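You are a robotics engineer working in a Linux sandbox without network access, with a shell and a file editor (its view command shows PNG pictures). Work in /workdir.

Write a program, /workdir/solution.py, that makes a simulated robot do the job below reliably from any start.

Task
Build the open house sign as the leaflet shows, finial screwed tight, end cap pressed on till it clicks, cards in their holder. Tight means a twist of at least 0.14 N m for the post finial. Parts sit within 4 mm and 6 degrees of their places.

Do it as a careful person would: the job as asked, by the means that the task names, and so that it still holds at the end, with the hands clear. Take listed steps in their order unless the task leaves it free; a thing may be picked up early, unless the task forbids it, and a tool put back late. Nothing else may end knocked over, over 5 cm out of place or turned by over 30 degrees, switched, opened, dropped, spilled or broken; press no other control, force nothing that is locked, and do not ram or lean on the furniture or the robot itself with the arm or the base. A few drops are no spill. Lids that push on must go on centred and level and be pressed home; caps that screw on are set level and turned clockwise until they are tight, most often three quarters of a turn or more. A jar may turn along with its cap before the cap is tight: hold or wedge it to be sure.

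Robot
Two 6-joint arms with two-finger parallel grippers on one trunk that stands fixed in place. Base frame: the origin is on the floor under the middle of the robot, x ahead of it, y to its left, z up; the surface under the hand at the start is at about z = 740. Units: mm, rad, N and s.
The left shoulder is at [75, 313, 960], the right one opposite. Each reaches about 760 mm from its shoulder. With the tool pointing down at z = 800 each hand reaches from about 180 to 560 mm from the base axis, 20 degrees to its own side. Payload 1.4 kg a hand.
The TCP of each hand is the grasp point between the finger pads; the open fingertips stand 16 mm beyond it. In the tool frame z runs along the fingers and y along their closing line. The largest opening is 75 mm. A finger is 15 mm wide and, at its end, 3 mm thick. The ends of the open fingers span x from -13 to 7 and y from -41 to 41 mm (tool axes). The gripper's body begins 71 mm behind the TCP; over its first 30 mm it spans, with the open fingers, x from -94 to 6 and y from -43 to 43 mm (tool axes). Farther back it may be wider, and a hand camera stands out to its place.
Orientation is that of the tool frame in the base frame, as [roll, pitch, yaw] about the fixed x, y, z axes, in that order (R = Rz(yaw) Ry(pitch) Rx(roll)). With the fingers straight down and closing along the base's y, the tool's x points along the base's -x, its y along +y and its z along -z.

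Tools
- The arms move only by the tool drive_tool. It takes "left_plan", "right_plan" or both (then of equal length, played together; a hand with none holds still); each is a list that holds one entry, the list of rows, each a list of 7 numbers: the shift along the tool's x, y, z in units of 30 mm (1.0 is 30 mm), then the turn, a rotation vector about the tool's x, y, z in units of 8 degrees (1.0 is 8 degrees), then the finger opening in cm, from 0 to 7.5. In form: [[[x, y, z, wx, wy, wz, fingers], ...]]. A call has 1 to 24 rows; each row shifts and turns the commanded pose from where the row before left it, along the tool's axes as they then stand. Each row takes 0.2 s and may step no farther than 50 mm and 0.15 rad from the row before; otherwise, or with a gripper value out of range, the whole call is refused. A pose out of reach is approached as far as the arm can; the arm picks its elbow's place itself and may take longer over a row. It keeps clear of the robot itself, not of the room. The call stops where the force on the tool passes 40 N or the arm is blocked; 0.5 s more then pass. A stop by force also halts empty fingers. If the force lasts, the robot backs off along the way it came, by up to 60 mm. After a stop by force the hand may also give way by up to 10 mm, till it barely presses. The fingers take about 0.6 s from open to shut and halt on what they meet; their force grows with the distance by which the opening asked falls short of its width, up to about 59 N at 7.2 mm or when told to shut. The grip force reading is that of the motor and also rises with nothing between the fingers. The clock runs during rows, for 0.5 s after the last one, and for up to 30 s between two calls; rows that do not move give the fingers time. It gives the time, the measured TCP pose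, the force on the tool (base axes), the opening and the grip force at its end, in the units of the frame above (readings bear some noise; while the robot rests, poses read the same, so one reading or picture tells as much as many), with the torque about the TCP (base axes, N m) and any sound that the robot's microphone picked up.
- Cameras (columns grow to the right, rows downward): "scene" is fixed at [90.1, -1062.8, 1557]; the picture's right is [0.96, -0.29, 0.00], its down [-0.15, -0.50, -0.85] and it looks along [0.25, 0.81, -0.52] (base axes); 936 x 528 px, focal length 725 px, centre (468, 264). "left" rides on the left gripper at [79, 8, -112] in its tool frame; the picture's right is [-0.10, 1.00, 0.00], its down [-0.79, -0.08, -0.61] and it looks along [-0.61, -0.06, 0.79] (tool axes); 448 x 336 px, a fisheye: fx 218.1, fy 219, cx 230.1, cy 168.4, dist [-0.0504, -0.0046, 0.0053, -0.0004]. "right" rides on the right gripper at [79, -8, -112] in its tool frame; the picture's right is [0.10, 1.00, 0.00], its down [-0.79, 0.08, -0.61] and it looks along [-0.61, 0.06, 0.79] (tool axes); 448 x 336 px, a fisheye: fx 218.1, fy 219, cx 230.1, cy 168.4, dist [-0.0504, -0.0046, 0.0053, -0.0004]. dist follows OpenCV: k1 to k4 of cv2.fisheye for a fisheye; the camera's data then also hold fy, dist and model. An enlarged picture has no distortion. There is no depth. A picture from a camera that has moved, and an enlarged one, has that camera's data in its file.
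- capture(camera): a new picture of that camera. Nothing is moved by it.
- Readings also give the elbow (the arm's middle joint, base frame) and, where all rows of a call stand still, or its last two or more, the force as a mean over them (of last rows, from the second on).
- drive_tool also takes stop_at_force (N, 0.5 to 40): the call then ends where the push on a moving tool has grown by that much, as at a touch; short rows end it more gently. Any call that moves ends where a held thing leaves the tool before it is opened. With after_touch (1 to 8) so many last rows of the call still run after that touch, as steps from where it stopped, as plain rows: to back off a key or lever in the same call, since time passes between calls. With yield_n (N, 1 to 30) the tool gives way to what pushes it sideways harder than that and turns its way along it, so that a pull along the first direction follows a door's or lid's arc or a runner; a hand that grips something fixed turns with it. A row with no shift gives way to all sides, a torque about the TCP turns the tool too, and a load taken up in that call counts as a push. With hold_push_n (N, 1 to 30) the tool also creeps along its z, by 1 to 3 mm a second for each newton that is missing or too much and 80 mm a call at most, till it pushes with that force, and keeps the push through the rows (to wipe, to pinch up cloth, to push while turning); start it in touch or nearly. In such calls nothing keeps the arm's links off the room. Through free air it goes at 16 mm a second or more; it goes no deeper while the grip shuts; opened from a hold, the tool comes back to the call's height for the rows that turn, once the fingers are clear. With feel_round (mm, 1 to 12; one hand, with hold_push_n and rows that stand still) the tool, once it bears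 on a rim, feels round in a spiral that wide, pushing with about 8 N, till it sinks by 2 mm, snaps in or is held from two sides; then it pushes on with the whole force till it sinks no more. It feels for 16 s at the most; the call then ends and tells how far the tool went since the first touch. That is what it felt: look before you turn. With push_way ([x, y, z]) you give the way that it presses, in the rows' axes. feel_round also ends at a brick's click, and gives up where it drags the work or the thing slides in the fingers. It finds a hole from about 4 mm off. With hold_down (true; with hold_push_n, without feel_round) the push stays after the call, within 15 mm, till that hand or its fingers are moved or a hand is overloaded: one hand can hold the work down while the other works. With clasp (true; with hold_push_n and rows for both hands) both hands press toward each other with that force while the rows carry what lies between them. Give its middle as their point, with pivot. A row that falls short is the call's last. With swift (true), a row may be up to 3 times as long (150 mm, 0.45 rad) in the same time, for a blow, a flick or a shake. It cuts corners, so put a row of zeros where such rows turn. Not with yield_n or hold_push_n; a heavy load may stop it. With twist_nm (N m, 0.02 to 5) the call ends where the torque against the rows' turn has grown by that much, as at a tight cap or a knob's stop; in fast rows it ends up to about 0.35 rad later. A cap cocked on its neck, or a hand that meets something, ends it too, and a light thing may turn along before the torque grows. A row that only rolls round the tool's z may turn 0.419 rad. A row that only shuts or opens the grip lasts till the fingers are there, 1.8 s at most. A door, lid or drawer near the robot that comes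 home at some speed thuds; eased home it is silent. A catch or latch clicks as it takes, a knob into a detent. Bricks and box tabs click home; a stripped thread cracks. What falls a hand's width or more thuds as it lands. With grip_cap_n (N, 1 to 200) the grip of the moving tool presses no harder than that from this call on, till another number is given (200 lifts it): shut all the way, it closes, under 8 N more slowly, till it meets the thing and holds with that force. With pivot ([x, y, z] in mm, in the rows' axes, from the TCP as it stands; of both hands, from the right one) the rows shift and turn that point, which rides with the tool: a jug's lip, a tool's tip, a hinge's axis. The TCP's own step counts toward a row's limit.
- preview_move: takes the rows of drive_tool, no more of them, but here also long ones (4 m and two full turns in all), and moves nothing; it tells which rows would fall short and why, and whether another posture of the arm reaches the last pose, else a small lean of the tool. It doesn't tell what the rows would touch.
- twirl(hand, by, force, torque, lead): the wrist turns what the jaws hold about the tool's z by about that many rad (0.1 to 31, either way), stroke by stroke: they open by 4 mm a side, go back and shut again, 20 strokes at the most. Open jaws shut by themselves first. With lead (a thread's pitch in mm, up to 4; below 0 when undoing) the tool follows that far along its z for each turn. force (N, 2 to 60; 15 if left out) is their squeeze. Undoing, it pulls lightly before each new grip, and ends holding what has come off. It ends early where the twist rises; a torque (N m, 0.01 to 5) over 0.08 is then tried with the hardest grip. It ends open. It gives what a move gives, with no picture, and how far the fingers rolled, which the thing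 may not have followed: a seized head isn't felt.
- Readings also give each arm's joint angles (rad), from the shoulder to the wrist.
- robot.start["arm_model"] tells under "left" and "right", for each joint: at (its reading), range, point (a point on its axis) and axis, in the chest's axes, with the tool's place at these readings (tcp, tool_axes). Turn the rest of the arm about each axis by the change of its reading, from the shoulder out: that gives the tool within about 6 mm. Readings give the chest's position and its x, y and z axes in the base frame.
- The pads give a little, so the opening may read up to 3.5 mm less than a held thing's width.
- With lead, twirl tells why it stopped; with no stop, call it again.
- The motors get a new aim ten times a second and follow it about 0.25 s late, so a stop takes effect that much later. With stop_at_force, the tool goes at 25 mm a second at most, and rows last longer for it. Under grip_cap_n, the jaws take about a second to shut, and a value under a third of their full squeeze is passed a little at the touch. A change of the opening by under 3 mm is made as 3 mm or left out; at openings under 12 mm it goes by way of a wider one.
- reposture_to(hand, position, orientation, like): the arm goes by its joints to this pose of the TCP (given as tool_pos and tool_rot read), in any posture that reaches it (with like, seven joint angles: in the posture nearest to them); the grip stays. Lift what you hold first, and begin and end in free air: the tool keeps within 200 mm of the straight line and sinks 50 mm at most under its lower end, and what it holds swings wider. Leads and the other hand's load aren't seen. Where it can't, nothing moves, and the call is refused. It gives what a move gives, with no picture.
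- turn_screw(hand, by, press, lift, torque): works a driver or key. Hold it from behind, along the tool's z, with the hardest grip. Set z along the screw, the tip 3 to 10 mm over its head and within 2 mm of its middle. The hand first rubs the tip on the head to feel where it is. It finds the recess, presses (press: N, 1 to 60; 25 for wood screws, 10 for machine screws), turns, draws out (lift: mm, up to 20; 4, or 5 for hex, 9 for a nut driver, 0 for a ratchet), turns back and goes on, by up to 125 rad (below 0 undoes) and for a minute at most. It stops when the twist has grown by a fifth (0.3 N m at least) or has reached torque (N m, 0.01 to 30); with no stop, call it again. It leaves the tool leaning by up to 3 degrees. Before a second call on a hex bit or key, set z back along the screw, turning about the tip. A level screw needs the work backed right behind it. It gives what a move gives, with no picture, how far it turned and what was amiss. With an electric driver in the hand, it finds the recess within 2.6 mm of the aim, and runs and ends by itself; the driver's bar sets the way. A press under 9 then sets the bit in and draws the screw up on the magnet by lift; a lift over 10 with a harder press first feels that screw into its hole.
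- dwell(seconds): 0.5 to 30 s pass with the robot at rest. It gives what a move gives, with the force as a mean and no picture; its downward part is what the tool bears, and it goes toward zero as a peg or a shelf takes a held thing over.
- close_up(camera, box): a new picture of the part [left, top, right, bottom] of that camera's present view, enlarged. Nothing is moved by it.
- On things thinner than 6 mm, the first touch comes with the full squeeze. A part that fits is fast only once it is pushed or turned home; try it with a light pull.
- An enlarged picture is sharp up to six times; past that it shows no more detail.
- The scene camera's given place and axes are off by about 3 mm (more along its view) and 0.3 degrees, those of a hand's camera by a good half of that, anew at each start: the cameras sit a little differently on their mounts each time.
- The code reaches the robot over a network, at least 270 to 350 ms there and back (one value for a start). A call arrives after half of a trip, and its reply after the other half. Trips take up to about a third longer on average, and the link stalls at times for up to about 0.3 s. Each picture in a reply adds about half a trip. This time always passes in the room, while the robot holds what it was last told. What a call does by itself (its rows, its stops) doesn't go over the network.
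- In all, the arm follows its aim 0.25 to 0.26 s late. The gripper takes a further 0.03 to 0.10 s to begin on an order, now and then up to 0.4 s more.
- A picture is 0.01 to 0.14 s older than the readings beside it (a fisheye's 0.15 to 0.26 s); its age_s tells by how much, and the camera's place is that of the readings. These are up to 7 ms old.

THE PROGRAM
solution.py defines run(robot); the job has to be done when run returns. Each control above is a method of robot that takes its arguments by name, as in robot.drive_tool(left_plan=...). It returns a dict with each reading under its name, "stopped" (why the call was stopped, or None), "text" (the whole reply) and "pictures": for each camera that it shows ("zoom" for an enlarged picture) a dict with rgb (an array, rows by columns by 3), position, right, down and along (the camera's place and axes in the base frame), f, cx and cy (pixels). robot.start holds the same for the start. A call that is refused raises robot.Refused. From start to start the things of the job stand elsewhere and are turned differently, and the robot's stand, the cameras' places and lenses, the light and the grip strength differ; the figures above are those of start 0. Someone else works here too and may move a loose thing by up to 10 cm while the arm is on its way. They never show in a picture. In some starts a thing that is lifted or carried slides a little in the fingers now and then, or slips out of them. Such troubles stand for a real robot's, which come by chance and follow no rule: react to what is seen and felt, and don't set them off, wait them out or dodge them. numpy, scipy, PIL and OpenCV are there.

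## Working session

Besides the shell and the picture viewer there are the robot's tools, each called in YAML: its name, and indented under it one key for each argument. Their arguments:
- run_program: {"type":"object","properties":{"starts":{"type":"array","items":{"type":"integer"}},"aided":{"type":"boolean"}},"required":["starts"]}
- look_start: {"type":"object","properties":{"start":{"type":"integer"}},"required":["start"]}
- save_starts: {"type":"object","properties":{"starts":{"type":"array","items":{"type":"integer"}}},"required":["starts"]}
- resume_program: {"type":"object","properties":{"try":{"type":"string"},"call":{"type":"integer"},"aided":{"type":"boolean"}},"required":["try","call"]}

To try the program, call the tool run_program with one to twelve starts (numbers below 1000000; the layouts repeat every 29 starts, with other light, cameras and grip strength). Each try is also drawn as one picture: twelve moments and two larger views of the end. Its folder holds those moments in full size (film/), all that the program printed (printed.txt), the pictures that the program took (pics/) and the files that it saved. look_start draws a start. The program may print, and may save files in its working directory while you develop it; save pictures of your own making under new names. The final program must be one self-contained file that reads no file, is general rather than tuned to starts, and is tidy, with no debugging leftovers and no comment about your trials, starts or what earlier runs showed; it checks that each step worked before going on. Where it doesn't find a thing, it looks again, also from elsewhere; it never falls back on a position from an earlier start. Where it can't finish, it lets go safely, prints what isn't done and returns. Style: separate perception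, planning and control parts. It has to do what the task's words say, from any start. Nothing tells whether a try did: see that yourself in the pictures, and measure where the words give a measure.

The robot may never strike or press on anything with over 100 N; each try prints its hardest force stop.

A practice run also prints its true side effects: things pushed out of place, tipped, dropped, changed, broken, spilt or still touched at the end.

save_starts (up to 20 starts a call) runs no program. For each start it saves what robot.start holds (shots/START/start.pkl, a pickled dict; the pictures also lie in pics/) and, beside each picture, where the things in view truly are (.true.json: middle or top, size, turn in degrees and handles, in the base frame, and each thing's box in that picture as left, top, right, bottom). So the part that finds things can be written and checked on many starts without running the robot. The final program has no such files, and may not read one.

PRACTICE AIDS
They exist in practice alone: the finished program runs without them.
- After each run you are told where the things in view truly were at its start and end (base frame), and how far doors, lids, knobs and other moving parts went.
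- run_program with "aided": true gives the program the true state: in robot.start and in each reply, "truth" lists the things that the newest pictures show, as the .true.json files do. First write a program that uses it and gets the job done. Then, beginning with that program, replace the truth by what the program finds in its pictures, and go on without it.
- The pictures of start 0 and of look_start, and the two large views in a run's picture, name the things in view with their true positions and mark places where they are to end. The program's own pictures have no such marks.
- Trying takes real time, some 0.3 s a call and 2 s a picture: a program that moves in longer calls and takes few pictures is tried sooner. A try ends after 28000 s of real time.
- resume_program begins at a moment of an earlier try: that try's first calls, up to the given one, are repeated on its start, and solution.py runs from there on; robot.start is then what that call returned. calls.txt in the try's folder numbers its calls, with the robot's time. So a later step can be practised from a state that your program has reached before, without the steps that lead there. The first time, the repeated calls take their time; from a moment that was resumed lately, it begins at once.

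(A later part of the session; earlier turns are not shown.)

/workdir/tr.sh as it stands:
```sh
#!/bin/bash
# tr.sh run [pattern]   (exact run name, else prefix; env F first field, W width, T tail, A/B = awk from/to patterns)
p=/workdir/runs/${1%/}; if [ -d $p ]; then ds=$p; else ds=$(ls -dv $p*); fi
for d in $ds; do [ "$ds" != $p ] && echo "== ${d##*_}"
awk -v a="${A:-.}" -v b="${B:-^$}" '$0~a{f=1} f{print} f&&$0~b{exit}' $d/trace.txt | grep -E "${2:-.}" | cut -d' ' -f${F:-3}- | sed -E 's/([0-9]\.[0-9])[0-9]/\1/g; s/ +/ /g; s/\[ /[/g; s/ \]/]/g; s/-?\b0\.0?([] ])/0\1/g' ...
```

```bash
cd /workdir && cat src/30_view.py src/37_find.py dev.py
```

```text
# ======================================================================================
# Perception: pictures and colours
# ======================================================================================

# For each paint: its log red/green and log blue/green beyond those of the table (mean and
# covariance), and the range of its brightness as a multiple of the table's.
PALETTE = np.array([np.concatenate(row) for _, row in sorted({
    GREEN: ((0.0, 0.0), (0.03, 0.035, 0.0), (0.25, 1.5)),
    WHITE: ((0.115, 0.10), (0.035, 0.045, 0.2), (0.48, 3.0)),
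    BROWN: ((0.35, -0.07), (0.08, 0.08, -0.5), (0.15, 0.85)),
    TAN: ((0.30, -0.26), (0.06, 0.1, -0.6), (0.36, 1.6)),
    BRASS: ((0.3, -0.55), (0.1, 0.22, -0.3), (0.12, 2.4)),
    TEAL: ((-0.25, 0.15), (0.17, 0.08, -0.6), (0.25, 1.0)),
    RED: ((0.85, -0.12), (0.26, 0.16, -0.3), (0.3, 1.6)),
    BLACK: ((0.11, 0.1), (0.055, 0.075, 0.2), (0.1, 0.55)),
    LABEL: ((0.25, -0.31), (0.05, 0.09, -0.3), (0.55, 1.8)),
    ANY: ((0.0, 0.0), (99, 99, 0.0), (1e-3, 1e3)),
}.items())], np.float32)


def tone(rgb):
    """Log red/green, log blue/green and log brightness."""
    logs = np.log(rgb + np.float32(4))
    return np.stack([logs[..., 0] - logs[..., 1], logs[..., 2] - logs[..., 1], np.log(rgb.mean(-1) + 4)], -1)


def camera_pose(data):
    axes = np.array([data["right"], data["down"], data["along"]]).T
    return pose(data["position"], Rotation.from_matrix(axes).as_matrix())


class Picture:
    """A picture with its lens; points are given in the camera's frame."""

    def __init__(self, data, table_tone=None):
        self.rgb = np.asarray(data["rgb"], np.float32)
        self.size = np.array(self.rgb.shape[1::-1])
        self.focal = np.array([data["f"], data.get("fy", data["f"])])
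        self.centre = np.array([data["cx"], data["cy"]]) - 0.5
        self.bulge = np.r_[data["dist"][::-1], 1] if data.get("model") == "fisheye" else None
        self.table_tone = self.find_table_tone(table_tone)

    def find_table_tone(self, expected):
        """The tone of the green table top, against which the other colours are judged."""
        tones = tone(cv2.resize(self.rgb, None, fx=0.2, fy=0.2, interpolation=cv2.INTER_AREA)).reshape(-1, 3)
        tones = tones[tones[:, 2] > min(np.log(45), np.median(tones[:, 2]) - 0.01)]
        if expected is None:
            greenness = -1.5 * tones[:, 0] - 0.5 * tones[:, 1] - np.abs(tones[:, 0] - tones[:, 1]) / 4
            expected = np.median(tones[greenness >= np.percentile(greenness, 92)], 0)
        green = norm(tones[:, :2] - expected[:2]) < 0.06
        if green.mean() < 0.04:
            return np.r_[expected[:2], np.log(105)]
        return np.r_[np.median(tones[green, :2], 0), np.percentile(tones[green, 2], 65)]

    def likeness(self, rgb, paints):
        """From 0 to 1: how well colours agree with paints."""
        mean_a, mean_b, wide_a, wide_b, tie, darkest, brightest = np.moveaxis(PALETTE[paints], -1, 0)
        tones = tone(rgb) - self.table_tone.astype(np.float32)
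        grain = 1.2 / (rgb.mean(-1) + 4)
        a, b = (tones[..., 0] - mean_a) / np.hypot(wide_a, grain), (tones[..., 1] - mean_b) / np.hypot(wide_b, grain)
        shade = np.maximum(np.maximum(np.log(darkest) - tones[..., 2], tones[..., 2] - np.log(brightest)), 0)
        misfit = (a * a + b * b - 2 * tie * a * b) / (1 - tie * tie) + (shade / 0.12) ** 2
        return 1 / (1 + (misfit / 9) ** 2)

    def project(self, points):
        if self.bulge is None:
            flat = points[..., :2] / np.maximum(points[..., 2:], 1e-3)
        else:
            angle = np.arctan2(norm(points[..., :2]), points[..., 2])
            flat = unit(points[..., :2]) * (angle * np.polyval(self.bulge, np.minimum(angle, 1.6) ** 2))[..., None]
        return flat * self.focal + self.centre

    def rays(self, pixels):
        flat = (pixels - self.centre) / self.focal
        if self.bulge is None:
            return unit(np.concatenate([flat, np.ones_like(flat[..., :1])], -1))
        angles = np.linspace(0, 1.6, 200)
        angle = np.interp(norm(flat), angles * np.polyval(self.bulge, angles ** 2), angles)[..., None]
        return np.concatenate([unit(flat) * np.sin(angle), np.cos(angle)], -1)

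    def shows(self, pixels, margin=4):
        inside = ((pixels > margin) & (pixels < self.size - 1 - margin)).all(-1)
        return inside if self.bulge is None else inside & (norm((pixels - self.centre) / self.focal) < 0.98)

    def colours(self, pixels):
        """The colours at an array (rows by columns by 2) of pixels."""
        return cv2.remap(self.rgb, pixels.astype(np.float32), None, cv2.INTER_LINEAR, borderMode=cv2.BORDER_REPLICATE)


def cast(things, rays):
    """Distance and paint of the first hit along rays; things are (shape, pose in the camera's frame)."""
    far, paint = np.full(len(rays), np.inf), np.full(len(rays), ANY)
    for shape, frame in things:
        reach, colour = shape.cast(inv(frame)[:3, 3], rays @ frame[:3, :3])
        paint, far = np.where(reach < far, colour, paint), np.minimum(far, reach)
    return far, paint


# ======================================================================================
# Perception: fitting a shape's edges to pictures
# ======================================================================================

class Probes:
    """The visible edge points of a shape, each with the picture's best edges across it.

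    gain: how far each point moves across its edge (pixels) for a twist of the shape.
    offsets, merits: where the candidate edges lie and how well they suit (0 to 1).
    worth: how surely an edge is to be seen there.
    bearing: like gain, but for motions that take the shape's rim about equally far, and free of scale.
    """

    CANDIDATES = 4

    def __init__(self, picture, shape, frame, others, covariance, most):
        sharp, points, tangents, blur, numbers = shape.outline(inv(frame)[:3, 3])
        seen = apply(frame, points)
        pixels = picture.project(seen)
        along = picture.project(apply(frame, points + shape.STEP * tangents)) - pixels
        length = norm(along) * (picture.shows(pixels) & (seen[:, 2] > 20))
        spacing = max(3.0, length.sum() / most)
        pick = np.flatnonzero(np.diff(np.floor(np.cumsum(length) / spacing), prepend=0) > 0)
        self.count = len(pick)
        if not self.count:
            return
        sharp = apply(frame, sharp[pick])
        across = unit(along[pick]) @ np.array([[0, 1], [-1, 0]])
        slopes = np.stack([dot(picture.project(seen[pick] + 0.1 * axis) - pixels[pick], across) / 0.1
                           for axis in np.eye(3)], -1)
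        aside = unit(slopes) * np.maximum(0.9, 2 / np.maximum(norm(slopes), 0.1))[:, None]
        far, paint = cast([(shape, frame), *others], unit(np.vstack([sharp, sharp - aside, sharp + aside])))
        far, paint = far.reshape(3, -1), paint.reshape(3, -1)
        free = (far[0] > norm(sharp) - 0.6) & (far[1:].min(0) > norm(sharp) - 25)
        pick, slopes, paints, behind = pick[free], slopes[free], paint[1:, free], (far[1:] > norm(sharp) + 10)[:, free]
        self.count = len(pick)
        if not self.count:
            return
        self.pixels, own, plain = pixels[pick], slopes @ frame[:3, :3], paints[0] != paints[1]
        self.gain = np.hstack([own, np.cross(points[pick], own)])
        self.bearing = np.hstack([unit(own), np.cross(points[pick] - shape.middle, unit(own)) / shape.radius])
        self.worth = np.where(plain, 1.0, 0.45)
        self.noise = np.hypot(np.where(plain, 0.4, 0.55), norm(slopes) * np.hypot(blur[pick], 0.08))
        _, edge, counts = np.unique(numbers[pick], return_inverse=True, return_counts=True)
        self.weights = 1 / (self.noise ** 2 * (1 + counts[edge] / 4))  # one edge's points share much of their error
        doubt = np.sqrt(np.maximum(dot(self.gain @ covariance, self.gain), 0))
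        self.search(picture, across[free], paints, behind & plain, int(np.clip(3 * np.percentile(doubt, 90) + 4, 6, 90)))

    def search(self, picture, across, paints, behind, reach):
        steps = np.arange(-reach - 4, reach + 5)
        line = self.pixels[:, None] + steps[:, None] * across[:, None]
        along = across[:, None] @ np.array([[0, -1.3], [1.3, 0]])
        before, middle, after = (picture.colours(line + k * along) for k in (-1, 0, 1))
        profile = (before + middle + after) / 3
        slope = norm(ndimage.gaussian_filter1d(profile, 0.9, axis=1, order=1))
        sideways = norm(ndimage.uniform_filter1d(after - before, 3, axis=1)) / 2.6
        contrast = slope / (profile.mean(-1) + 40)
        merit = contrast ** 2 / (contrast ** 2 + 0.02 ** 2) / (1 + (sideways / (0.45 * slope + 0.3)) ** 4)
        smooth = ndimage.uniform_filter1d(profile, 2, axis=1)
        left, top, right = slope[:, 3:-5], slope[:, 4:-4], slope[:, 5:-3]
        merit = merit[:, 4:-4] * ((top > left) & (top >= right)) * picture.shows(line[:, 4:-4], 2)
        merit *= top / (ndimage.maximum_filter1d(top, 7, axis=1) + 1e-6)
        for side, colours in enumerate((smooth[:, 2:-6], smooth[:, 7:-1])):
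            right_paint, wrong_paint = (picture.likeness(colours, paints[k][:, None]) for k in (side, 1 - side))
            merit *= 0.15 + 0.85 * np.maximum(right_paint, 0.8 * behind[side][:, None] * (1 - wrong_paint))
        peaks = steps[4:-4] + np.clip(0.5 * (right - left) / np.maximum(2 * top - left - right, 1e-6), -0.5, 0.5)
        best = np.argsort(-merit * (1 - 0.3 * np.abs(steps[4:-4]) / reach), axis=1)[:, :self.CANDIDATES]
        self.offsets, self.merits = np.take_along_axis(peaks, best, 1), np.take_along_axis(merit, best, 1)


class Match:
    """The probes of several shapes and pictures, all moved by one vector of errors."""

    def __init__(self, probes, twists):
        """twists: for each set of probes, the matrix that turns the errors into its shape's twist."""
        self.gain = np.vstack([each.gain @ twist for each, twist in zip(probes, twists)])
        self.offsets, self.merits, self.noise, self.weights, self.worth = (
            np.concatenate([getattr(each, field) for each in probes]).astype(np.float32)
            for field in ("offsets", "merits", "noise", "weights", "worth"))

    def pull(self, moves, slack=0.0):
        """For moves of the points (pixels): the support that each finds, and the way to that edge."""
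        moves, sharpness = moves.astype(np.float32), -0.5 / (np.float32(slack) ** 2 + (2 * self.noise) ** 2)
        support, gaps = np.zeros_like(moves), np.zeros_like(moves)
        for offsets, merits in zip(self.offsets.T, self.merits.T):
            here = merits * np.exp(np.maximum(sharpness * (offsets - moves) ** 2, -30))
            support, gaps = np.maximum(here, support), np.where(here > support, offsets - moves, gaps)
        return support, gaps

    def best_errors(self, covariance, present, searching):
        """The best supported errors under a Gaussian belief; the probes were laid at the present ones.

        A search climbs from many drawn guesses, else it climbs from the present errors alone.
        """
        values, vectors = np.linalg.eigh(covariance)
        root = vectors * np.sqrt(np.maximum(values, 0))
        values, vectors = np.linalg.eigh(root.T @ (self.gain.T @ self.gain) @ root / len(self.gain))
        root = root @ vectors[:, values >= min(0.02 ** 2, values[-1])]
        gain, start, size = self.gain @ root, -self.gain @ present, root.shape[1]
        worth = self.worth * min(1.0, 120 / self.worth.sum())

        def fittest(guesses, slack, count):
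            scores = self.pull(start + guesses @ gain.T, slack)[0] @ worth - 0.5 * dot(guesses, guesses)
            return guesses[np.argsort(-scores)[:count]]

        guesses, slack, doubt = np.linalg.lstsq(gain, -start, rcond=None)[0][None], 1.0, np.sqrt(abs(values.sum()))
        if searching and doubt > 1:
            drawn = np.random.default_rng(0).normal(size=(int(min(60 * doubt, 1200)), size))
            drawn *= np.linspace(0.5, 1.5, len(drawn))[:, None] * (values[-size:] > 0.3)
            slack = min(doubt / 4, 10.0) + 0.5
            guesses = np.vstack([guesses, fittest(drawn, slack, 20)])
        for slack in [*np.geomspace(slack, 0.5, 9 if searching else 3), 0, 0]:
            support, gaps = self.pull(start + guesses @ gain.T, slack)
            weighted = gain.T * (support * self.weights / (1 + (slack / 4 / self.noise) ** 2))[:, None]
            guesses = guesses + np.linalg.solve(weighted @ gain + np.eye(size),
                                                weighted @ gaps[..., None] - guesses[..., None])[..., 0]
        return root @ fittest(guesses, 0, 1)[0]


# ======================================================================================
# Perception: guessing where a part is from its colour and bulk
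# ======================================================================================

CELL = 3.0
CELLS = np.stack(np.meshgrid(np.arange(120, 960, CELL), np.arange(-750, 620, CELL), [0], indexing="ij"), -1)


def pattern(name, lying):
    """Heights, and weights for the cells there: above 0 within a part's paint, below 0 round it."""
    part, painted = PARTS[name], Shape()
    for hull in itertools.compress(part.shape.hulls, np.equal(part.shape.paints, part.paint)):
        painted.solid(apply(lying, hull), part.paint)
    half = int(norm(painted.vertices[:, :2]).max() / CELL) + 10
    steps = CELL * np.arange(-half, half + 1)
    if name == "leaflet":  # it hides what lies behind it, so only its foot tells
        along, behind = np.meshgrid(np.abs(steps) - painted.high[0], steps - painted.low[1], indexing="ij")
        strip = np.abs(behind - 20) < 20
        heights, zones = [TABLE_TOP], [(1, strip & (along < 0)), (-0.4, strip & (np.abs(along - 16) < 12)),
                                       (-0.6, (along < 25) & (np.abs(behind + 14) < 12))]
    else:
        heights = painted.low[2] + np.ptp(painted.vertices[:, 2]) * np.array([0.2, 0.55, 0.9, 1]) + (0, 0, 0, 9)
        around = np.stack(np.meshgrid(steps, steps, heights, indexing="ij"), -1)
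        distance = painted.distance(around.reshape(-1, 3)).reshape(around.shape[:-1])
        zones = [(1, distance < 0.6), (-0.8, (distance > 4) & (distance < 17))]
    return heights, sum(weight * zone / zone.sum() for weight, zone in zones).astype(np.float32)


class Scan:
    """What whole pictures show over the table, beyond the things at known poses."""

    def __init__(self, belief, views, poses):
        self.layers = []
        for view in views:
            coarse = np.stack(np.meshgrid(*(np.arange(1, size, 3) for size in view.picture.size)), -1)
            far, known = cast(view.things(belief, poses), view.picture.rays(coarse).reshape(-1, 3))
            far = np.where(known == GREEN, 1e4, np.minimum(far, 1e4)).reshape(coarse.shape[:2]) * view.picture.shows(coarse)
            self.layers.append((view.picture, inv(belief[view.camera]), far, known.reshape(far.shape)))
        green = self.presence(GREEN, [TABLE_TOP])[..., 0] > 0.5
        patches = ndimage.label(ndimage.binary_opening(green, iterations=3))[0]
        large = np.isin(patches, np.flatnonzero(np.bincount(patches.ravel()) > 1500)[1:])
        beyond = np.ones(green.shape, np.uint8)
        if large.any():
            cv2.fillConvexPoly(beyond, cv2.convexHull(np.argwhere(large)[:, ::-1]), 0)
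        self.off_table = CELL * ndimage.distance_transform_edt(beyond)

    def presence(self, paint, heights):
        """From 0 to 1, for each cell at given heights: how well all pictures that see it show a paint there."""
        points = (CELLS + np.outer(heights, Z)).astype(np.float32)
        total, weight = 0.3 * np.log(0.15), 0.3
        for picture, back, far, known in self.layers:
            seen = apply(back.astype(np.float32), points.reshape(len(points), -1, 3))
            pixels = picture.project(seen).astype(np.float32)
            likeness = picture.likeness(picture.rgb, GREEN)
            if paint != GREEN:
                likeness, far = picture.likeness(picture.rgb, paint) * (1 - likeness), far * (known != paint)
            visible = cv2.remap(far, pixels / 3, None, cv2.INTER_NEAREST) > norm(seen)
            total += visible * np.log(0.03 + cv2.remap(likeness, pixels, None, cv2.INTER_LINEAR))
            weight += visible
        return np.exp(total / weight).reshape(points.shape[:-1]).astype(np.float32)

    def guesses(self, name, rest, raised, count):
        """The likeliest poses of a part that rests in a given way, so far above the table; best first, as (merit, pose)."""
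        part = PARTS[name]
        lying = shifted(resting(name, rest), (raised + part.footing * (rest is UPRIGHT)) * Z)
        heights, weights = pattern(name, lying)
        half, extent = len(weights) // 2, np.abs(apply(lying, part.shape.vertices)).max(0) + 10
        found = np.pad(self.presence(part.paint, heights), ((half, half), (half, half), (0, 0)))
        step = 360 if part.round and abs(rest[2, 2]) > 0.99 else int(np.clip(700 / part.shape.radius, 3, 20))
        yaws = range(*(part.yaws if rest is part.rests[0] else (0, 360)), step)
        turns = (cv2.warpAffine(weights, cv2.getRotationMatrix2D((half, half), yaw, 1), weights.shape[:2]) for yaw in yaws)
        merits = np.array([cv2.matchTemplate(found, turn, cv2.TM_CCORR) for turn in turns])
        best, out = merits.max(0) * (self.off_table < part.shape.radius / 4), []
        for _ in range(count):
            i, j = np.unravel_index(best.argmax(), best.shape)
            out.append((best[i, j], pose(CELLS[i, j, 0], rot(yaws[merits[:, i, j].argmax()] * DEG * Z)) @ lying))
            best[(np.abs(apply(lying @ inv(out[-1][1]), CELLS[:, :, 0])) < extent).all(-1)] = -1
        return out


# ---- development only
import pickle, time, os, traceback
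np.set_printoptions(precision=2, suppress=True, linewidth=200)
LIMIT = 4200
DEV = dict(log=None, n=0, calls=0, pics=0, t0=time.time(), truth={}, robot=None)
def trace(*a):
    if DEV['log'] is None: DEV['log'] = open('trace.txt', 'w')
    print('%d %.0fs' % (DEV['calls'], time.time() - DEV['t0']), *[round(float(x), 2) if isinstance(x, (float, np.floating)) else x for x in a], file=DEV['log'], flush=True)
def overlay(belief, view, names):
    im = np.ascontiguousarray(view.picture.rgb.astype('u1')); poses = belief.poses()
    for n in names:
        p = Probes(view.picture, PARTS[n].shape, belief.relative(n, view.camera)[0], view.things(belief, poses, n), spread(0, 0), 260)
        if p.count:
            for u, v in zip(p.pixels, Match([p], [np.eye(6)]).pull(np.zeros(p.count))[0]):
                cv2.circle(im, tuple(int(x) for x in u * 16), 10, (0, 255, 0) if v > .35 else (255, 0, 255), -1, cv2.LINE_AA, 4)
    if im.shape[1] > 448: im = cv2.resize(im[:, 204:732], (448, 448), interpolation=cv2.INTER_AREA)
    return np.pad(im, ((0, 448 - len(im)), (0, 0), (0, 0)))
def trace_fit(belief, s, views, names):
    if not views or DEV.get('quiet'): return
    DEV['n'] += 1; n = names[0]; c = views[0].camera; m = PARTS[n].shape.middle
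    a, b = belief.relative(n, c)[0], s.belief.relative(n, c)[0]
    trace('fit#%d' % DEV['n'], n + '+' * (len(names) - 1), 'n%d f%d w%d moved %.1fmm %.1fdeg' % (s.expected, 100 * s.found, 100 * s.weakest, norm(apply(a, m) - apply(b, m)), norm(difference(a, b)[3:]) / DEG))
    if n != 'base' or s.found < .45 or DEV.get('all'):
        show = set(names) | {k for k in s.belief.poses() if k == 'base' or s.belief.parent[k] in PARTS}
        cv2.imwrite('f%03d.jpg' % DEV['n'], np.hstack([overlay(s.belief, v, show) for v in views])[..., ::-1])
def checkpoint(w, tag):
    keep = {k: v for k, v in vars(w).items() if k not in ('belief', 'eyes', 'hands', 'last_hold')}
    b = dict(vars(w.belief)); b['arms'] = {s: a.flaws for s, a in b['arms'].items()}
    pickle.dump((keep, b, w.eyes.tones, {k: getattr(w.hands, k) for k in ('aim', 'opening', 'droop')}, None), open('cp_%d.pkl' % DEV['calls'], 'wb'))
    if not DEV.get('kept'): DEV['kept'] = 1; pickle.dump({**DEV['start']}, open('start.pkl', 'wb'))
    trace('checkpoint', tag)
def restore(cls, robot, path):
    keep, b, tones, h, start = pickle.load(open(path, 'rb')); robot.start = DEV['start'] = start or pickle.load(open(os.path.dirname(path) + '/start.pkl', 'rb'))
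    w = cls(robot); vars(w).update(keep); w.eyes.tones = tones; vars(w.hands).update(h)
    for s, f in b.pop('arms').items(): w.belief.arms[s].flaws = f
    vars(w.belief).update(b); DEV['calls'] = int(path.split('_')[-1][:-4]); return w
NAMES = {'sign base': 'base', 'sign parts rack': 'rack', 'sign post': 'post', 'sign arm': 'arm', 'brass locking peg': 'peg', 'hanging sign panel': 'panel', 'rider strip': 'rider', 'card holder': 'holder', 'sales card pack': 'cards', 'arm end cap': 'cap', 'post finial': 'finial', 'sign leaflet': 'leaflet'}
def true_pose(t):
    n = NAMES[t['name']]; T = pose(np.r_[t['centre'][:2], 0], rot(Z * t['yaw'] * DEG)) @ resting(n, PARTS[n].rests[0])
    if n in ('panel', 'rider'): T[2, 3] = t['foot_top_z'][0]
    return T
def off_truth(n, at):
    if n not in DEV['truth']: return ''
    T = true_pose(DEV['truth'][n]); m = PARTS[n].shape.middle
    return 'off %.0fmm %.0fdeg' % (norm(apply(at, m) - DEV['truth'][n]['centre']), min(norm(difference(at @ u, T)[3:]) for u in PARTS[n].turns) / DEG)
def sign_truth():
    t = DEV['truth']; out = []
    if 'base' not in t: return ''
    x = rot(Z * t['base']['yaw'] * DEG)[:, 0]
    for a, b, d in (('post', 'base', -85), ('arm', 'post', 84), ('panel', 'arm', 16.5), ('rider', 'arm', 16.5)):
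        if a in t and b in t and norm(np.subtract(t[a]['centre'], t[b]['centre'])[:2] - d * x[:2]) < 60: out.append('%s%+.1f' % (a[:2], np.subtract(t[a]['centre'], t[b]['centre']) @ x - d) + ('z%d' % t[a]['centre'][2] if a == 'rider' else ''))
    return 'true ' + ' '.join(out)
class Spy:
    def __init__(s, robot): s.r = robot; s.start = DEV['start'] = robot.start; s.Refused = robot.Refused; s.note(robot.start)
    def note(s, r):
        for t in r.get('truth', []):
            if t['name'] in NAMES: DEV['truth'][NAMES[t['name']]] = t
    def __getattr__(s, name):
        def f(**k):
            if time.time() - DEV['t0'] > LIMIT: raise SystemExit('time limit')
            try: r = getattr(s.r, name)(**k)
            except s.Refused as e: trace('REFUSED', name, e); raise
            DEV['calls'] += 1; s.note(r)
            if 'chest axes' in r['text']:
                extra = r['text'].split('chest axes')[-1].split('\n')[1:]
                if extra: trace('TEXT', name, ' | '.join(extra)[:330])
            return r
        return f
```

```bash
cd /workdir && cat src/15_parts.py src/60_hands.py
```

```text
# ======================================================================================
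# Models: the parts of the sign
# ======================================================================================
# A part's frame is as in the finished sign: x along the sign's arm, z up.

TABLE_TOP = 740.0
TABLE_FRONT, TABLE_END = 280.0, 540.0  # how far the table reaches in front of the base, and to either side
UPRIGHT, ON_SIDE, ON_END, INVERTED = np.eye(3), rot(X * np.pi / 2), rot(-Y * np.pi / 2), rot(X * np.pi)


@dataclass
class Part:
    """A part's looks, where it may be pinched, and how it joins its host."""

    shape: Shape
    paint: int                 # the colour by which it is found
    symmetry: int              # turns about z that leave it the same
    rests: tuple = (UPRIGHT,)  # ways to stand or lie, the usual one first
    pinches: tuple = ()        # (middle, closing line, width, cost)
    host: str = None
    seat: np.ndarray = None    # its pose in the host's frame
    way: np.ndarray = None     # the way in, in the host's frame
    travel: float = 0.0        # from the first touch to the seat
    noses: tuple = ((0, 0, 0),)  # the points of the part that enter, one after the other
    corner: tuple = None       # from the nose to a corner, if it is to enter corner first
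    inset: tuple = (3.5,) * 3  # that corner is set this far inside the mouth
    hollow: bool = False       # the nose goes round its host, not into it
    steady: tuple = (0,)       # the costs of setting it down in the first of these ways
    bite: float = 4.0          # this deep in a mouth, it is surely in
    spare: float = 0.0         # it may be let go this far short of the seat
    lift: float = 0.0          # on its way in it rides this far above the seat
    yaws: tuple = (0, 360)     # the range of degrees by which it may be turned in its usual rest
    footing: float = 0.0       # it first stands in the rack, this far above the table

    @property
    def round(self):
        return self.symmetry > 2

    @property
    def turns(self):
        return pose(axes=rot(np.arange(self.symmetry)[:, None] * Z * 2 * np.pi / self.symmetry))


def make_parts():
    base = Shape().block((-130, -65, 0), (130, 65, 22), BROWN, 3, [((-109.7, -52.7, 17), (-10.3, -25.3, 22))])
    base.block((-108, 2, 18), (-62, 48, 56), WHITE, 3, [((-99.3, 10.7, 18), (-70.7, 39.3, 56))])
    base.sticker((5, -49, 22.5), (115, -31, 22.5), LABEL, Z)
    bench = Shape().solid(corners((-900, 440, 0), (900, 500, 900)), ANY).solid(corners((565, -190, 0), (900, 440, 165)), ANY)
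    rack = Shape().block((-80, -65, 0), (80, 65, 18), TAN, 1, [((-70.4, -53.2, 4), (21.3, -38.3, 18))])
    rack.hole((57.5, -30, 18), Z, 4.5)
    leaflet = Shape().wedge([(x, y, z) for x in (-210, 210) for y, z in ((-97, 1), (-95, 0), (50, 265), (52, 264))], WHITE)
    leaflet.solid(np.array([(side * x, y, z) for side in (-1, 1) for x, y, z in ((208, -94, 0), (190, 45, 240), (190, 96, 0))], float), ANY)
    post = Shape().block((-14, -14, 0), (14, 14, 200), WHITE, 1.5, [((-14, -8.25, 150.2), (14, 8.25, 172.5))])
    post.rod(pose(), [(2.9, 200), (2.9, 210), (2, 211)], BRASS)
    arm = Shape().block((-56, -8, -28), (186, 8, 0), WHITE, 1, [((43, -2.85, -8), (130, 2.85, 0)),
                                                               ((-56, -8, -28), (0, 8, -22))])
    arm.hole((-39.5, 0, 0), Z, 4.1).rod(pose((186, 0, -14), ON_END.T), [(5, 0), (5, 8.6), (3.6, 10)], BRASS)
    arm.line(np.array([-56.0, -8, -22]), np.array([-56.0, 8, -22]), -X, -Z, 1)
    for side in (-Y, Y):
        arm.line(8 * side + (-56, 0, -22), 8 * side + (0, 0, -22), side, -Z, 1)
    arm.edges = arm.edges[arm.distance(arm.edges[:, :3]) < 0.5]
    peg = Shape().rod(pose(), [(2.7, 0), (3.85, 1.3), (3.85, 26)], BRASS).rod(pose(), [(8, 26), (8, 38), (6, 40)], BRASS)
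    panel = Shape().block((-65, -2.5, 0), (65, 2.5, 79), TEAL, 0.5)
    for x in (-52, 52):
        panel.block((x - 5, -12.3, 85.7), (x + 5, 12.3, 122.7), BRASS, 1, [((x - 5, -9.15, 88.8), (x + 5, 9.15, 119.7))])
        panel.solid(corners((x - 4, -2.5, 79), (x + 4, 2.5, 85.7)), BRASS)
    cap = Shape().rod(pose(), [(15, 0), (15, 11.5)], BLACK).dome((0, 0, 11.5), (15, 15, 7.5), BLACK)
    cap.edges = cap.edges[cap.edges[:, 2] < 1]
    rider = Shape().block((-42, -2.5, 0), (42, 2.5, 32), RED, 1)
    finial = Shape().rod(pose(), [(16, 0), (16, 11)], WHITE, 0.3).dome((0, 0, 27), (15, 15, 15), WHITE)
    finial.hole((0, 0, 0), -Z, 3.3)
    holder = Shape().block((-49, -13, 0), (49, 13, 28), TAN, 1, [((-45.5, -7.5, 4), (45.5, 7.5, 28))])
    cards = Shape().block((-44.5, -6.5, 0), (44.5, 6.5, 51), WHITE, 1)
    return {
        "base": Part(base, BROWN, 1),
        "bench": Part(bench, ANY, 1),  # the wall behind the table and the counter beside it, from where the base first lies
        "rack": Part(rack, TAN, 1),
        "leaflet": Part(leaflet, ANY, 1, yaws=(-180, -45)),
        "post": Part(post, WHITE, 2, (ON_END, ON_SIDE),
                     [((0, 0, z), line, 28, abs(z - 90) / 20) for z in (25, 80, 100, 120, 140, 185) for line in (X, Y)]
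                     + [((0, 0, 160), Y, 28, 3.5)],
                     "base", pose((-85, 25, 12)), -Z, 44, corner=(14, 14, 0)),
        "arm": Part(arm, WHITE, 1, (UPRIGHT, ON_SIDE, ON_SIDE.T, INVERTED),
                    [((x, 0, -14), line, width, abs(x - 55) / 30) for x in (20, 45, 70, 95, 120, 145, 170)
                     for line, width in ((Y, 16), (Z, 28))],
                    "post", pose((14, 0, 172.3)), -X, 56, [(-56, 0, -11)], (0, 8, 11)),
        "peg": Part(peg, BRASS, 24, (UPRIGHT, rot(X * 81 * DEG), INVERTED),
                    [((x, 0, 33 + abs(x) / 2), Y, 16, abs(x) / 2) for x in (-2, 0, 2)] + [((0, 0, 8), Y, 7.7, 1)],
                    "arm", pose((-39.5, 0, -26)), -Z, 26, steady=(5, 0), spare=10),
        "panel": Part(panel, TEAL, 1, (UPRIGHT, rot(X * 83.5 * DEG), rot(-X * 83.5 * DEG)),
                      [((x, 0, z), Y, width, cost) for x in (-52, 52)
                       for z, width, cost in ((106, 24.6, 0), (68, 5, 0.6), (40, 5, 1.5), (15, 5, 2.5))]
                      + [((x, y, 104.2), Z, 37, 12) for x in (-52, 52) for y in (-11.5, 11.5)]
                      + [((x, 0, 106), X, 10, 0.5) for x in (-52, 52)] + [((0, 0, 67), Y, 5, 0)],
                      "arm", pose((86.5, 0, -119.7)), -X, 156.5, [(-57, 0, 104.2), (47, 0, 104.2)], (0, 8, 14),
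                      hollow=True, steady=(), lift=1.4, yaws=(-200, -20), footing=4),
        "cap": Part(cap, BLACK, 24, (UPRIGHT, ON_SIDE, INVERTED), [((0, 0, 8), Y, 30, 0), ((0, 0, 10), Y, 30, 0.2)],
                    "arm", pose((186, 0, -14), ON_END.T), -X, 10, bite=-1),
        "rider": Part(rider, RED, 1, (UPRIGHT, ON_SIDE, ON_SIDE.T, INVERTED),
                      [((x, 0, 22), Y, 5, abs(x) / 60) for x in (-32, -16, 0, 16, 32)]
                      + [((x, y, 16), Z, 32, 2) for x in (-25, 25) for y in (-4, 4)],
                      "arm", pose((86.5, 0, -8)), -Z, 8, corner=(42, 2.5, 0), inset=(0, 2.5, 0),
                      steady=(4,), yaws=(-200, -20), footing=8),
        "finial": Part(finial, WHITE, 24, (rot(X * 93 * DEG), UPRIGHT), [((0, 0, 9), Y, 32, 0), ((0, 0, 28), Y, 30, 2)],
                       "post", pose((0, 0, 200)), -Z, 11, steady=(1, 0), bite=1.2),
        "holder": Part(holder, TAN, 2, (UPRIGHT, ON_SIDE, INVERTED),
                       [((x, 0, 16), Y, 26, abs(x) / 60) for x in (-36, -18, 0, 18, 36)]
                       + [((x, 0, 14), Z, 28, 1) for x in (-36, 0, 36)]
                       + [((x, y, 28), Y, 5.5, 12) for x in (-20, 20) for y in (-10.25, 10.25)],
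                       "base", pose((-60, -39, 17)), -Z, 5, corner=(49, 13, 0), bite=2.5),
        "cards": Part(cards, WHITE, 2, (UPRIGHT, ON_SIDE),
                      [((x, 0, 38), Y, 13, abs(x) / 60) for x in (-32, -16, 0, 16, 32)]
                      + [((x, 0, 25.5), Z, 51, 6) for x in (-25, 25)],
                      "holder", pose((0, 0, 4)), -Z, 24, corner=(44.5, 6.5, 0)),
    }


PARTS = make_parts()
# How far each part may shift and turn in its seat, in its own axes.
PLAY = {"post": spread(0.2, 0.6), "arm": spread((1, 0.2, 0.2), 0.6), "peg": spread(0.2, 1),
        "panel": spread((2.5, 2, 0.2), (1.2, 0.2, 0.6)), "cap": spread(0.1, 0.3), "rider": spread((1, 0.2, 0.2), (3, 0.3, 0.3)),
        "finial": spread(0.1, 0.3), "holder": spread(0.4, 0.4), "cards": spread(0.6, (2, 0.3, 0.7))}
# Patches with print or an opening, which tell apart poses that have the same outline.
MARKS = {"post": [((x, -12, 146), (x, 12, 177)) for x in (-14, 14)],
         "arm": [((45, -6, 0), (128, 6, 0)), ((-47, -6, 0), (-32, 6, 0))],
         "rider": [((-35, y, 20), (35, y, 27.5)) for y in (-2.5, 2.5)],
         "holder": [((-43, -11, 28), (43, 11, 28))],
         "cards": [((-38, y, 29), (38, y, 46)) for y in (-6.5, 6.5)],
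         "cap": []}
RACK_SLOTS = {"panel": pose((0, 41.5, 4)), "rider": pose((-26, 0, 8))}
TABLE = (Shape().solid(corners((-400, -1500, 0), (1500, 1500, TABLE_TOP)), GREEN), pose())


def twins_of(name):
    """The motions that leave a part's bulk where it is, whatever becomes of its details."""
    part = PARTS[name]
    bulk = np.vstack(list(itertools.compress(part.shape.hulls, np.equal(part.shape.paints, part.paint))))
    size, middle = np.ptp(bulk, axis=0), (bulk.min(0) + bulk.max(0)) / 2
    return [turned(pose(), turn.as_rotvec(), middle) for turn in Rotation.create_group("C2" if part.round else "O", "X")
            if np.abs(np.abs(turn.apply(size)) - size).max() < 3]


def cocked_poses(name):
    """Poses, in its host's frame, of a part that has tipped over to one side just after its first touch."""
    part = PARTS[name]
    at = shifted(part.seat, (3 - part.travel) * part.way)
    tilts = min(14 / part.shape.radius, 25 * DEG) * circle(4) @ rot(swing(Z, part.way)).T
    return np.array([turned(at, tilt, apply(at, part.noses[0])) for tilt in tilts])


def resting(name, rest):
    """The pose of a part that rests on the table with its middle over the origin."""
    shape = PARTS[name].shape
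    return pose((TABLE_TOP - ((shape.vertices - shape.middle) @ rest[2]).min()) * Z, rest) @ pose(-shape.middle)


# ======================================================================================
# Control: moving the arms
# ======================================================================================

class Trouble(Exception):
    """A step did not go as it should; the text says how."""


class Hands:
    """Drives the soft arms by joint angles, making up for their friction and droop from the readings."""

    FRICTION = np.array([0.8, 3.2, 1.5, 6.5, 6.5, 7.5]) / 1000  # how far each joint trails its aim

    def __init__(self, robot, belief):
        self.robot, self.belief, self.reply = robot, belief, robot.start
        self.drawn = {side: Kinematics(side, robot.start) for side in SIDES}
        self.aim, self.opening = dict(belief.q), dict.fromkeys(SIDES, WIDEST)
        self.droop = {side: np.zeros(6) for side in SIDES}
        self.clicked = False  # something has been heard to click home, and not to come off since

    def call(self, control, **arguments):
        try:
            self.reply = control(**arguments)
        except self.robot.Refused as refusal:
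            raise Trouble(f"a move was refused: {refusal}") from None
        for sound in re.findall("click|snap|pop", " ".join(re.findall("heard: .*", self.reply["text"]))):
            self.clicked = sound != "pop"
        self.belief.read(self.reply)

    def renew_aim(self, side):
        """Commands the present pose outright, so that the aim from which rows count is known."""
        self.aim[side] = self.within_limits(side, self.belief.q[side] + self.droop[side])
        tool = self.drawn[side].tool(self.aim[side])
        self.call(self.robot.reposture_to, hand=side, position=tool[:3, 3].tolist(),
                  orientation=Rotation.from_matrix(tool[:3, :3]).as_euler("xyz").tolist(),
                  like=list(map(float, self.reply[f"{side}_joint angles"])))

    def within_limits(self, side, q):
        return np.clip(q, self.drawn[side].low + (0.01, 0.01, -0.05, 0.01, 0.01, 0.01), self.drawn[side].high - 0.01)

    def drive(self, aims, pace=1.0, **options):
        """Leads each named hand through its joint aims, in rows of at most pace times the longest allowed.

        A move with a twist stop may end early; the reason is then given back.
        """
        tracks = {side: np.vstack([self.aim[side], self.within_limits(side, np.array(q))]) for side, q in aims.items()}
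        knots = np.arange(len(next(iter(tracks.values()))), dtype=float)

        def rows_at(side, times):
            tools = self.drawn[side].tool(np.stack([np.interp(times, knots, q) for q in tracks[side].T], 1))
            steps = inv(tools[:-1]) @ tools[1:]
            return np.c_[steps[:, :3, 3] / 30, rotvec(steps[:, :3, :3]) / (8 * DEG),
                         np.full(len(steps), self.opening[side] / 10)]

        fine = np.linspace(0, knots[-1], 8 * len(knots) - 7)
        sizes = np.max([np.maximum(norm(rows[:, :3]) / 1.45, norm(rows[:, 3:6]) / 0.95)
                        for rows in (rows_at(side, fine) for side in tracks)], 0)
        counts = np.maximum(np.ceil(8 * sizes.reshape(-1, 8).max(1) / pace), 1)
        times = np.concatenate([[0], *(k + np.arange(1, count + 1) / count for k, count in enumerate(counts))])
        for first in range(0, len(times) - 1, 24):
            plans = {f"{side}_plan": [rows_at(side, times[first:first + 25]).tolist()] for side in tracks}
            self.call(self.robot.drive_tool, **plans, **options)
            if why := self.reply["stopped"]:
                for side in tracks:
                    self.renew_aim(side)
                if "twist_nm" in options and "passed its limit" not in why:
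                    return why
                raise Trouble(f"a move was stopped: {why}")
        self.aim.update({side: track[-1] for side, track in tracks.items()})
        return ""

    def joints_for(self, side, tools):
        q, room = self.belief.arms[side].solve(tools @ inv(self.belief.local[side]))
        if np.min(room) < -0.12:
            raise Trouble(f"the {side} hand can't reach that far")
        return q

    def lead(self, side, step):
        """How far the aim must lie beyond the joints while they make a step."""
        return self.droop[side] + np.clip(step, -self.FRICTION, self.FRICTION)

    def go(self, side, waypoints, pace=1.0, learning=0.4):
        """Goes through joint waypoints in free air, and learns the droop from where it arrives."""
        aims = waypoints + self.lead(side, np.diff([self.belief.q[side], *waypoints], axis=0))
        self.drive({side: [*aims, aims[-1]]}, pace)
        if self.lags(side) and norm(self.reply[f"{side}_contact_force"]) < 12:
            self.renew_aim(side)
            self.drive({side: [aims[-1]] * 2}, 0.3)
        self.check_free(side)
        self.droop[side] = np.clip(self.droop[side] + learning * (waypoints[-1] - self.belief.q[side]), -0.03, 0.03)

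    def lags(self, side):
        lag = difference(*self.drawn[side].tool([self.aim[side] - self.droop[side], self.belief.q[side]]))
        lag[2] -= np.clip(lag[2], 0, 6)  # an outstretched arm sags
        if norm(lag[:3]) > 7 or norm(lag[3:]) > 3 * DEG: trace("LAG", lag / (1, 1, 1, DEG, DEG, DEG), self.belief.q[side], self.reply[f"{side}_contact_force"])
        return norm(lag[:3]) > 11 or norm(lag[3:]) > 4 * DEG

    def check_free(self, side):
        """Gives way at once if something has held the hand back."""
        if self.lags(side):
            self.relax(side)
            raise Trouble(f"the {side} hand met something")

    def relax(self, *sides):
        self.drive({side: np.linspace(self.aim[side], self.belief.q[side] + self.droop[side], 4)[1:] for side in sides})

    def reach(self, side, tool, step=12.0):
        """Goes straight to a true tool pose."""
        start = self.belief[side]
        count = int(norm(difference(tool, start) * (1, 1, 1, 150, 150, 150)) / step) + 1
        self.go(side, self.joints_for(side, np.array([between(start, tool, k / count) for k in range(1, count + 1)])))

    def bends(self, side, point):
        """How far the aims must lie beyond the joints for each newton (along x, y and z) pressed with at a point."""
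        return (self.belief.arms[side].jacobian(self.belief.q[side], point)[:3] / Kinematics.STIFFNESS).T

    def grip(self, side, opening, force=200):
        self.opening[side] = float(np.clip(opening, 0, WIDEST))
        self.drive({side: [self.aim[side]] * 3}, grip_cap_n=force)
        return self.belief.gap[side]


class Glide:
    """Leads a hand, or the part in it, along a straight way, on which pose_at gives its pose for each depth.

    While the joints keep turning the same way their lag stays the same, so that one of its points,
    the nose, can be steered finely by small shifts of the aim.
    """

    CATCH = 2.5  # a leading corner is set about this deep into the mouth

    def __init__(self, hands, side, name, pose_at, nose=(0, 0, 0)):
        self.hands, self.belief, self.side, self.name, self.pose_at = hands, hands.belief, side, name, pose_at
        self.nose, self.askew, self.bias, self.steps = np.array(nose, float), pose(), np.zeros(6), 0
        self.part, self.asked = PARTS.get(name), self.depth

    @property
    def way(self):
        return (self.pose_at(1) - self.pose_at(0))[:3, 3]

    @property
    def point(self):
        return apply(self.belief[self.name], self.nose)

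    def miss(self, depth):
        return self.point - apply(self.pose_at(depth) @ self.askew, self.nose)

    @property
    def depth(self):
        return self.miss(0) @ self.way

    @property
    def aside(self):
        return norm(self.miss(self.depth))

    def joints(self, depth, askew):
        wanted = self.pose_at(depth) @ askew
        wanted = shifted(turned(wanted, self.bias[3:], apply(wanted, self.nose)), self.bias[:3])
        return self.hands.joints_for(self.side, wanted @ self.belief.relative(self.side, self.name)[0])

    def aims(self, depths):
        ahead = np.where(np.diff([self.asked, *depths]) < 0, -10, 10)
        here, there = (np.array([self.joints(depth, self.askew) for depth in each]) for each in (depths, depths + ahead))
        self.asked = depths[-1]
        return here + self.hands.lead(self.side, there - here)

    def stations(self, depth, step):
        return np.linspace(self.asked, depth, int(abs(depth - self.asked) / step) + 3)[1:]

    def steer_to(self, depth):
        """Goes on through free air, and learns from where the nose arrives."""
        self.hands.drive({self.side: self.aims(self.stations(depth, 8))})
        self.hands.check_free(self.side)
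        turn = difference(self.belief[self.name], self.pose_at(depth) @ self.askew)[3:]
        trace("steer", depth, self.miss(depth), turn / DEG)
        self.steps += 1
        self.bias -= max(0.7 - 0.1 * self.steps, 0.4) * np.r_[self.miss(depth), turn * (norm(turn) > 0.8 * DEG)]
        if norm(self.bias[:3]) > 14:
            self.relax()
            raise Trouble(f"something holds the {self.side} hand off its way")

    def home_in(self, depth, within, tries=4):
        for _ in range(tries):
            self.steer_to(depth)
            if self.aside < within:
                break

    def sideways(self, out, mm, newtons, twist=0.0):
        """A change of the aims that makes a nose slide over a face, by a distance and against a drag, and turn on it."""
        jacobian = self.belief.arms[self.side].jacobian(self.belief.q[self.side], self.point)
        give, sink = self.compliance @ out, self.compliance @ self.way
        shift = mm * out + newtons * (give - sink * (give @ self.way) / (sink @ self.way))
        return np.linalg.solve(jacobian, np.r_[shift, twist * self.way])

    def push(self, newtons):
        return self.hands.bends(self.side, self.point) @ self.way * newtons

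    @property
    def compliance(self):
        return self.belief.arms[self.side].compliance(self.belief.q[self.side], self.point)

    def press_to(self, depth, force=0.0, wiggle=0.0):
        """Goes on in touch and ends pushing with a force; a wiggle circles and twists about the way meanwhile."""
        aims = self.aims(np.r_[np.linspace(self.asked, depth, 15)[1:] if wiggle else self.stations(depth, 3), depth])
        count, out = len(aims), unit(np.cross(self.way, (1, 2, 3)))
        aims += np.minimum(np.arange(1, count + 1) / 3, 1)[:, None] * self.push(force)
        twist = 0 if self.part is None or self.part.round else 0.5 / norm(self.part.corner)
        for k in range(1, count - 1) if wiggle else ():
            size = wiggle * min(k / (count - 6), 1)
            aims[k] += self.sideways(rot(self.way * k * 1.2) @ out, size, 0.3 * size, twist * np.sin(0.75 * (count - 1 - k)))
        self.hands.drive({self.side: aims})
        trace("press", depth, force, wiggle, "->", self.depth, self.miss(self.depth), difference(self.belief[self.name], self.pose_at(depth))[3:] / DEG, self.hands.reply[f"{self.side}_contact_force"])
        return self.depth

    def corners(self):
        """The corners of the nose, first those in which a shove also bears it down."""
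        bearing, reach = np.linalg.solve(self.compliance, self.way) @ self.pose_at(0)[:3, :3], np.array(self.part.corner)
        return sorted(np.unique(corners(-reach, reach), axis=0), key=lambda corner: -self.inset(corner) @ bearing)

    def inset(self, corner):
        return np.sign(-corner if self.part.hollow else corner) * self.part.inset

    def leaning(self, corner):
        """The part's own motion by which a corner of its nose leads and points into the mouth."""
        slopes = np.clip(self.CATCH / np.maximum(2 * np.abs(corner) - self.part.inset, 1), 3.5 * DEG, 14 * DEG)
        tilt = np.cross(np.sign(corner) * slopes, self.way @ self.pose_at(0)[:3, :3])
        return shifted(turned(pose(), tilt, self.nose + corner), -self.inset(corner))

    def line_up(self, depth, askew):
        self.asked, self.askew = depth, askew
        self.hands.go(self.side, [self.joints(depth, askew)], pace=0.3, learning=0)

    def edge_in(self, corner, depth):
        """Sets the leading corner in, slides it into the mouth's corner, rights the part there and goes on to a depth."""
        home, push = shifted(self.askew, self.inset(corner)), self.push(1)
        half = turned(pose(), rotvec(home[:3, :3]) / 2, self.nose + corner)
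        shove = self.sideways(self.pose_at(0)[:3, :3] @ np.sign(self.inset(corner)), 2.3, 0.6)
        stages = ((1.5, self.askew, 0, 0, 3), (2.5, self.askew, 0, 0.7, 2), (2.5, home, 1, 0.9, 7), (5, half, 1, 1.5, 4),
                  (6, pose(), 0.5, 1.5, 4), (depth, pose(), 0, 2, 3))
        aims, last = [self.hands.aim[self.side]], self.joints(self.asked, self.askew)
        for self.asked, self.askew, aside, ahead, rows in stages:
            q = self.joints(self.asked, self.askew) + aside * shove
            aims += list(np.linspace(aims[-1], q + self.hands.lead(self.side, 3 * (q - last)) + ahead * push, rows + 1)[1:])
            last = q
        self.hands.drive({self.side: aims[1:]})
        trace("edge", corner, "->", self.depth, self.miss(self.depth))

    def back_to(self, depth):
        self.relax()
        self.hands.drive({self.side: self.aims(self.stations(depth, 4))})

    def relax(self):
        self.asked = self.depth
        self.hands.relax(self.side)
```

```bash
cd /workdir && F=1 W=170 H=130 ./tr.sh 047_start15 'MOVE|TROUBLE|WHERE|PLACED|twins|TEXT|END|FIND'
```

```text
12 22s FIND base 0 0.8 off 13mm 0deg
14 28s FIND rack 0 0.6 off 14mm 0deg
14 29s FIND leaflet 0 0.8 off 9mm 0deg
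21 49s FIND panel 0 0.5 off 11mm 0deg
25 56s twins holder ['81+23', '81+26']
25 56s FIND holder 0 0.8 off 9mm 1deg
27 69s twins arm ['58-9', '73+26']
27 69s FIND arm 0 0.6 off 9mm 0deg
29 79s twins post ['57-23', '65+20']
29 79s FIND post 0 0.6 off 10mm 0deg
31 83s twins cards ['78+16', '78+19']
31 83s FIND cards 0 0.7 off 11mm 1deg
33 91s FIND finial 0 0.6 off 9mm 91deg
35 97s twins cap ['73+3']
35 97s FIND cap 0 0.5 off 9mm 4deg
43 107s FIND peg 0 0.3 off 10mm 6deg
48 185s MOVE post take left 2.2 
51 197s TROUBLE the post isn't where it should lie
51 197s WHERE install make_move take come_up check_lying
76 259s twins post ['59-22', '59-14', '73+31', '73+27', '74+0', '73+0', '68+0', '68+0']
77 261s twins post ['67+0', '69+0', '74+0', '74+3', '72+24', '72+31', '59-22', '59-15']
77 261s FIND post 0 0.6 off 10mm 1deg
91 282s FIND peg 0 0.4 off 10mm 6deg
91 283s MOVE post take left 5.8 
106 309s MOVE post place left 0 
141 401s PLACED post 0 0.1 0.3
141 402s MOVE arm take right 2.4 
157 429s MOVE arm place right 0.3 
211 578s PLACED arm 0.5 2.2 1.2
234 629s FIND peg 0 0.6 off 10mm 6deg
234 631s MOVE peg take left 4.5 
249 650s MOVE peg place left 1.5 
283 713s PLACED peg -0.7 1.0 1.5
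288 719s MOVE arm reseat right 0.5 2.2 1.6 1.7
319 775s PLACED arm 0.4 1.7 1.2
319 778s MOVE panel take left 10.4 
336 804s MOVE panel hand over left 9.8 
357 853s MOVE panel place right 3.0 
454 1074s MOVE panel reseat right 3.0 5.1 1.1 0.3
489 1131s PLACED panel -0.8 1.0 0.1
489 1131s MOVE cap take right 5.3 
502 1149s MOVE cap place right 1.5 
548 1282s TEXT drive_tool heard: snap
563 1315s PLACED cap 0.2 0.1 2.2
568 1329s MOVE rider take left 14.7 
584 1360s MOVE rider set down left 12.1 
597 1398s MOVE rider take right 2.1 
612 1421s MOVE rider place right 0.4 
664 1550s PLACED rider 0 1.2 0.4
669 1557s MOVE finial take right 6.8 
683 1576s TEXT drive_tool stopped in row 6 (right hand): the held thing left the tool; the commanded pose is now the measured one
684 1577s TROUBLE a move was stopped: stopped in row 6 (right hand): the held thing left the tool; the commanded pose is now the measured one
684 1577s WHERE install make_move take reach go drive
709 1622s FIND finial 0 0.6 off 9mm 2deg
709 1623s MOVE finial take right 8.0 
724 1644s MOVE finial place right 3.3 
767 1737s PLACED finial 6.2 0.4 0.2
886 2181s TEXT drive_tool stopped in row 20 (left hand): the torque grew by the amount asked; the commanded pose is now the measured one
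891 2206s TEXT drive_tool stopped in row 21 (left hand): the torque grew by the amount asked; the commanded pose is now the measured one
896 2229s TEXT drive_tool stopped in row 21 (left hand): the torque grew by the amount asked; the commanded pose is now the measured one
906 2260s TEXT drive_tool stopped in row 21 (left hand): the torque grew by the amount asked; the commanded pose is now the measured one
911 2285s TEXT drive_tool stopped in row 21 (left hand): the torque grew by the amount asked; the commanded pose is now the measured one
916 2309s TEXT drive_tool stopped in row 20 (left hand): the torque grew by the amount asked; the commanded pose is now the measured one
926 2327s TEXT drive_tool stopped in row 6 (left hand): the torque grew by the amount asked; the commanded pose is now the measured one
931 2339s TEXT drive_tool stopped in row 5 (left hand): the torque grew by the amount asked; the commanded pose is now the measured one
939 2355s MOVE holder take right 11.1 
942 2364s twins holder ['57+0', '57+0', '57+30', '57+10', '37+0', '38+0', '37+0', '37+0']
948 2370s twins holder ['59+0', '59+0', '54+31', '54+10', '42+0', '40+0', '40+0', '38+0']
953 2379s MOVE holder hand over right 10.0 
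973 2423s MOVE holder place left 1.6 
1016 2540s PLACED holder 0 0.5 0.2
1016 2540s MOVE panel reseat right 2.8 3.8 0.9 0.5
1055 2599s PLACED panel -0.1 0.3 0.4
1055 2602s MOVE cards take left 7.0 
1068 2618s MOVE cards place left 3.8 
1104 2688s PLACED cards 0.2 0.9 0.5
1108 2695s twins rider ['63+0', '64-10', '63+22', '63+10']
1108 2695s TROUBLE the rider is another way round than it seemed
1108 2695s WHERE install review inspect check_marks
1126 2719s MOVE arm reseat right 3.6 1.9 3.1 2.2
1151 2755s PLACED arm 0.8 1.9 1.2
1151 2763s MOVE rider take right 16.9 
1166 2786s MOVE rider set down right 14.6 
1178 2808s MOVE rider take right 4.7 
1193 2828s MOVE rider place right 2.8 
1231 2913s PLACED rider 0 1.2 0.1
1242 2930s END undone [] true po+1.0 ar+1.0 pa-1.5 ri-1.5z929
```

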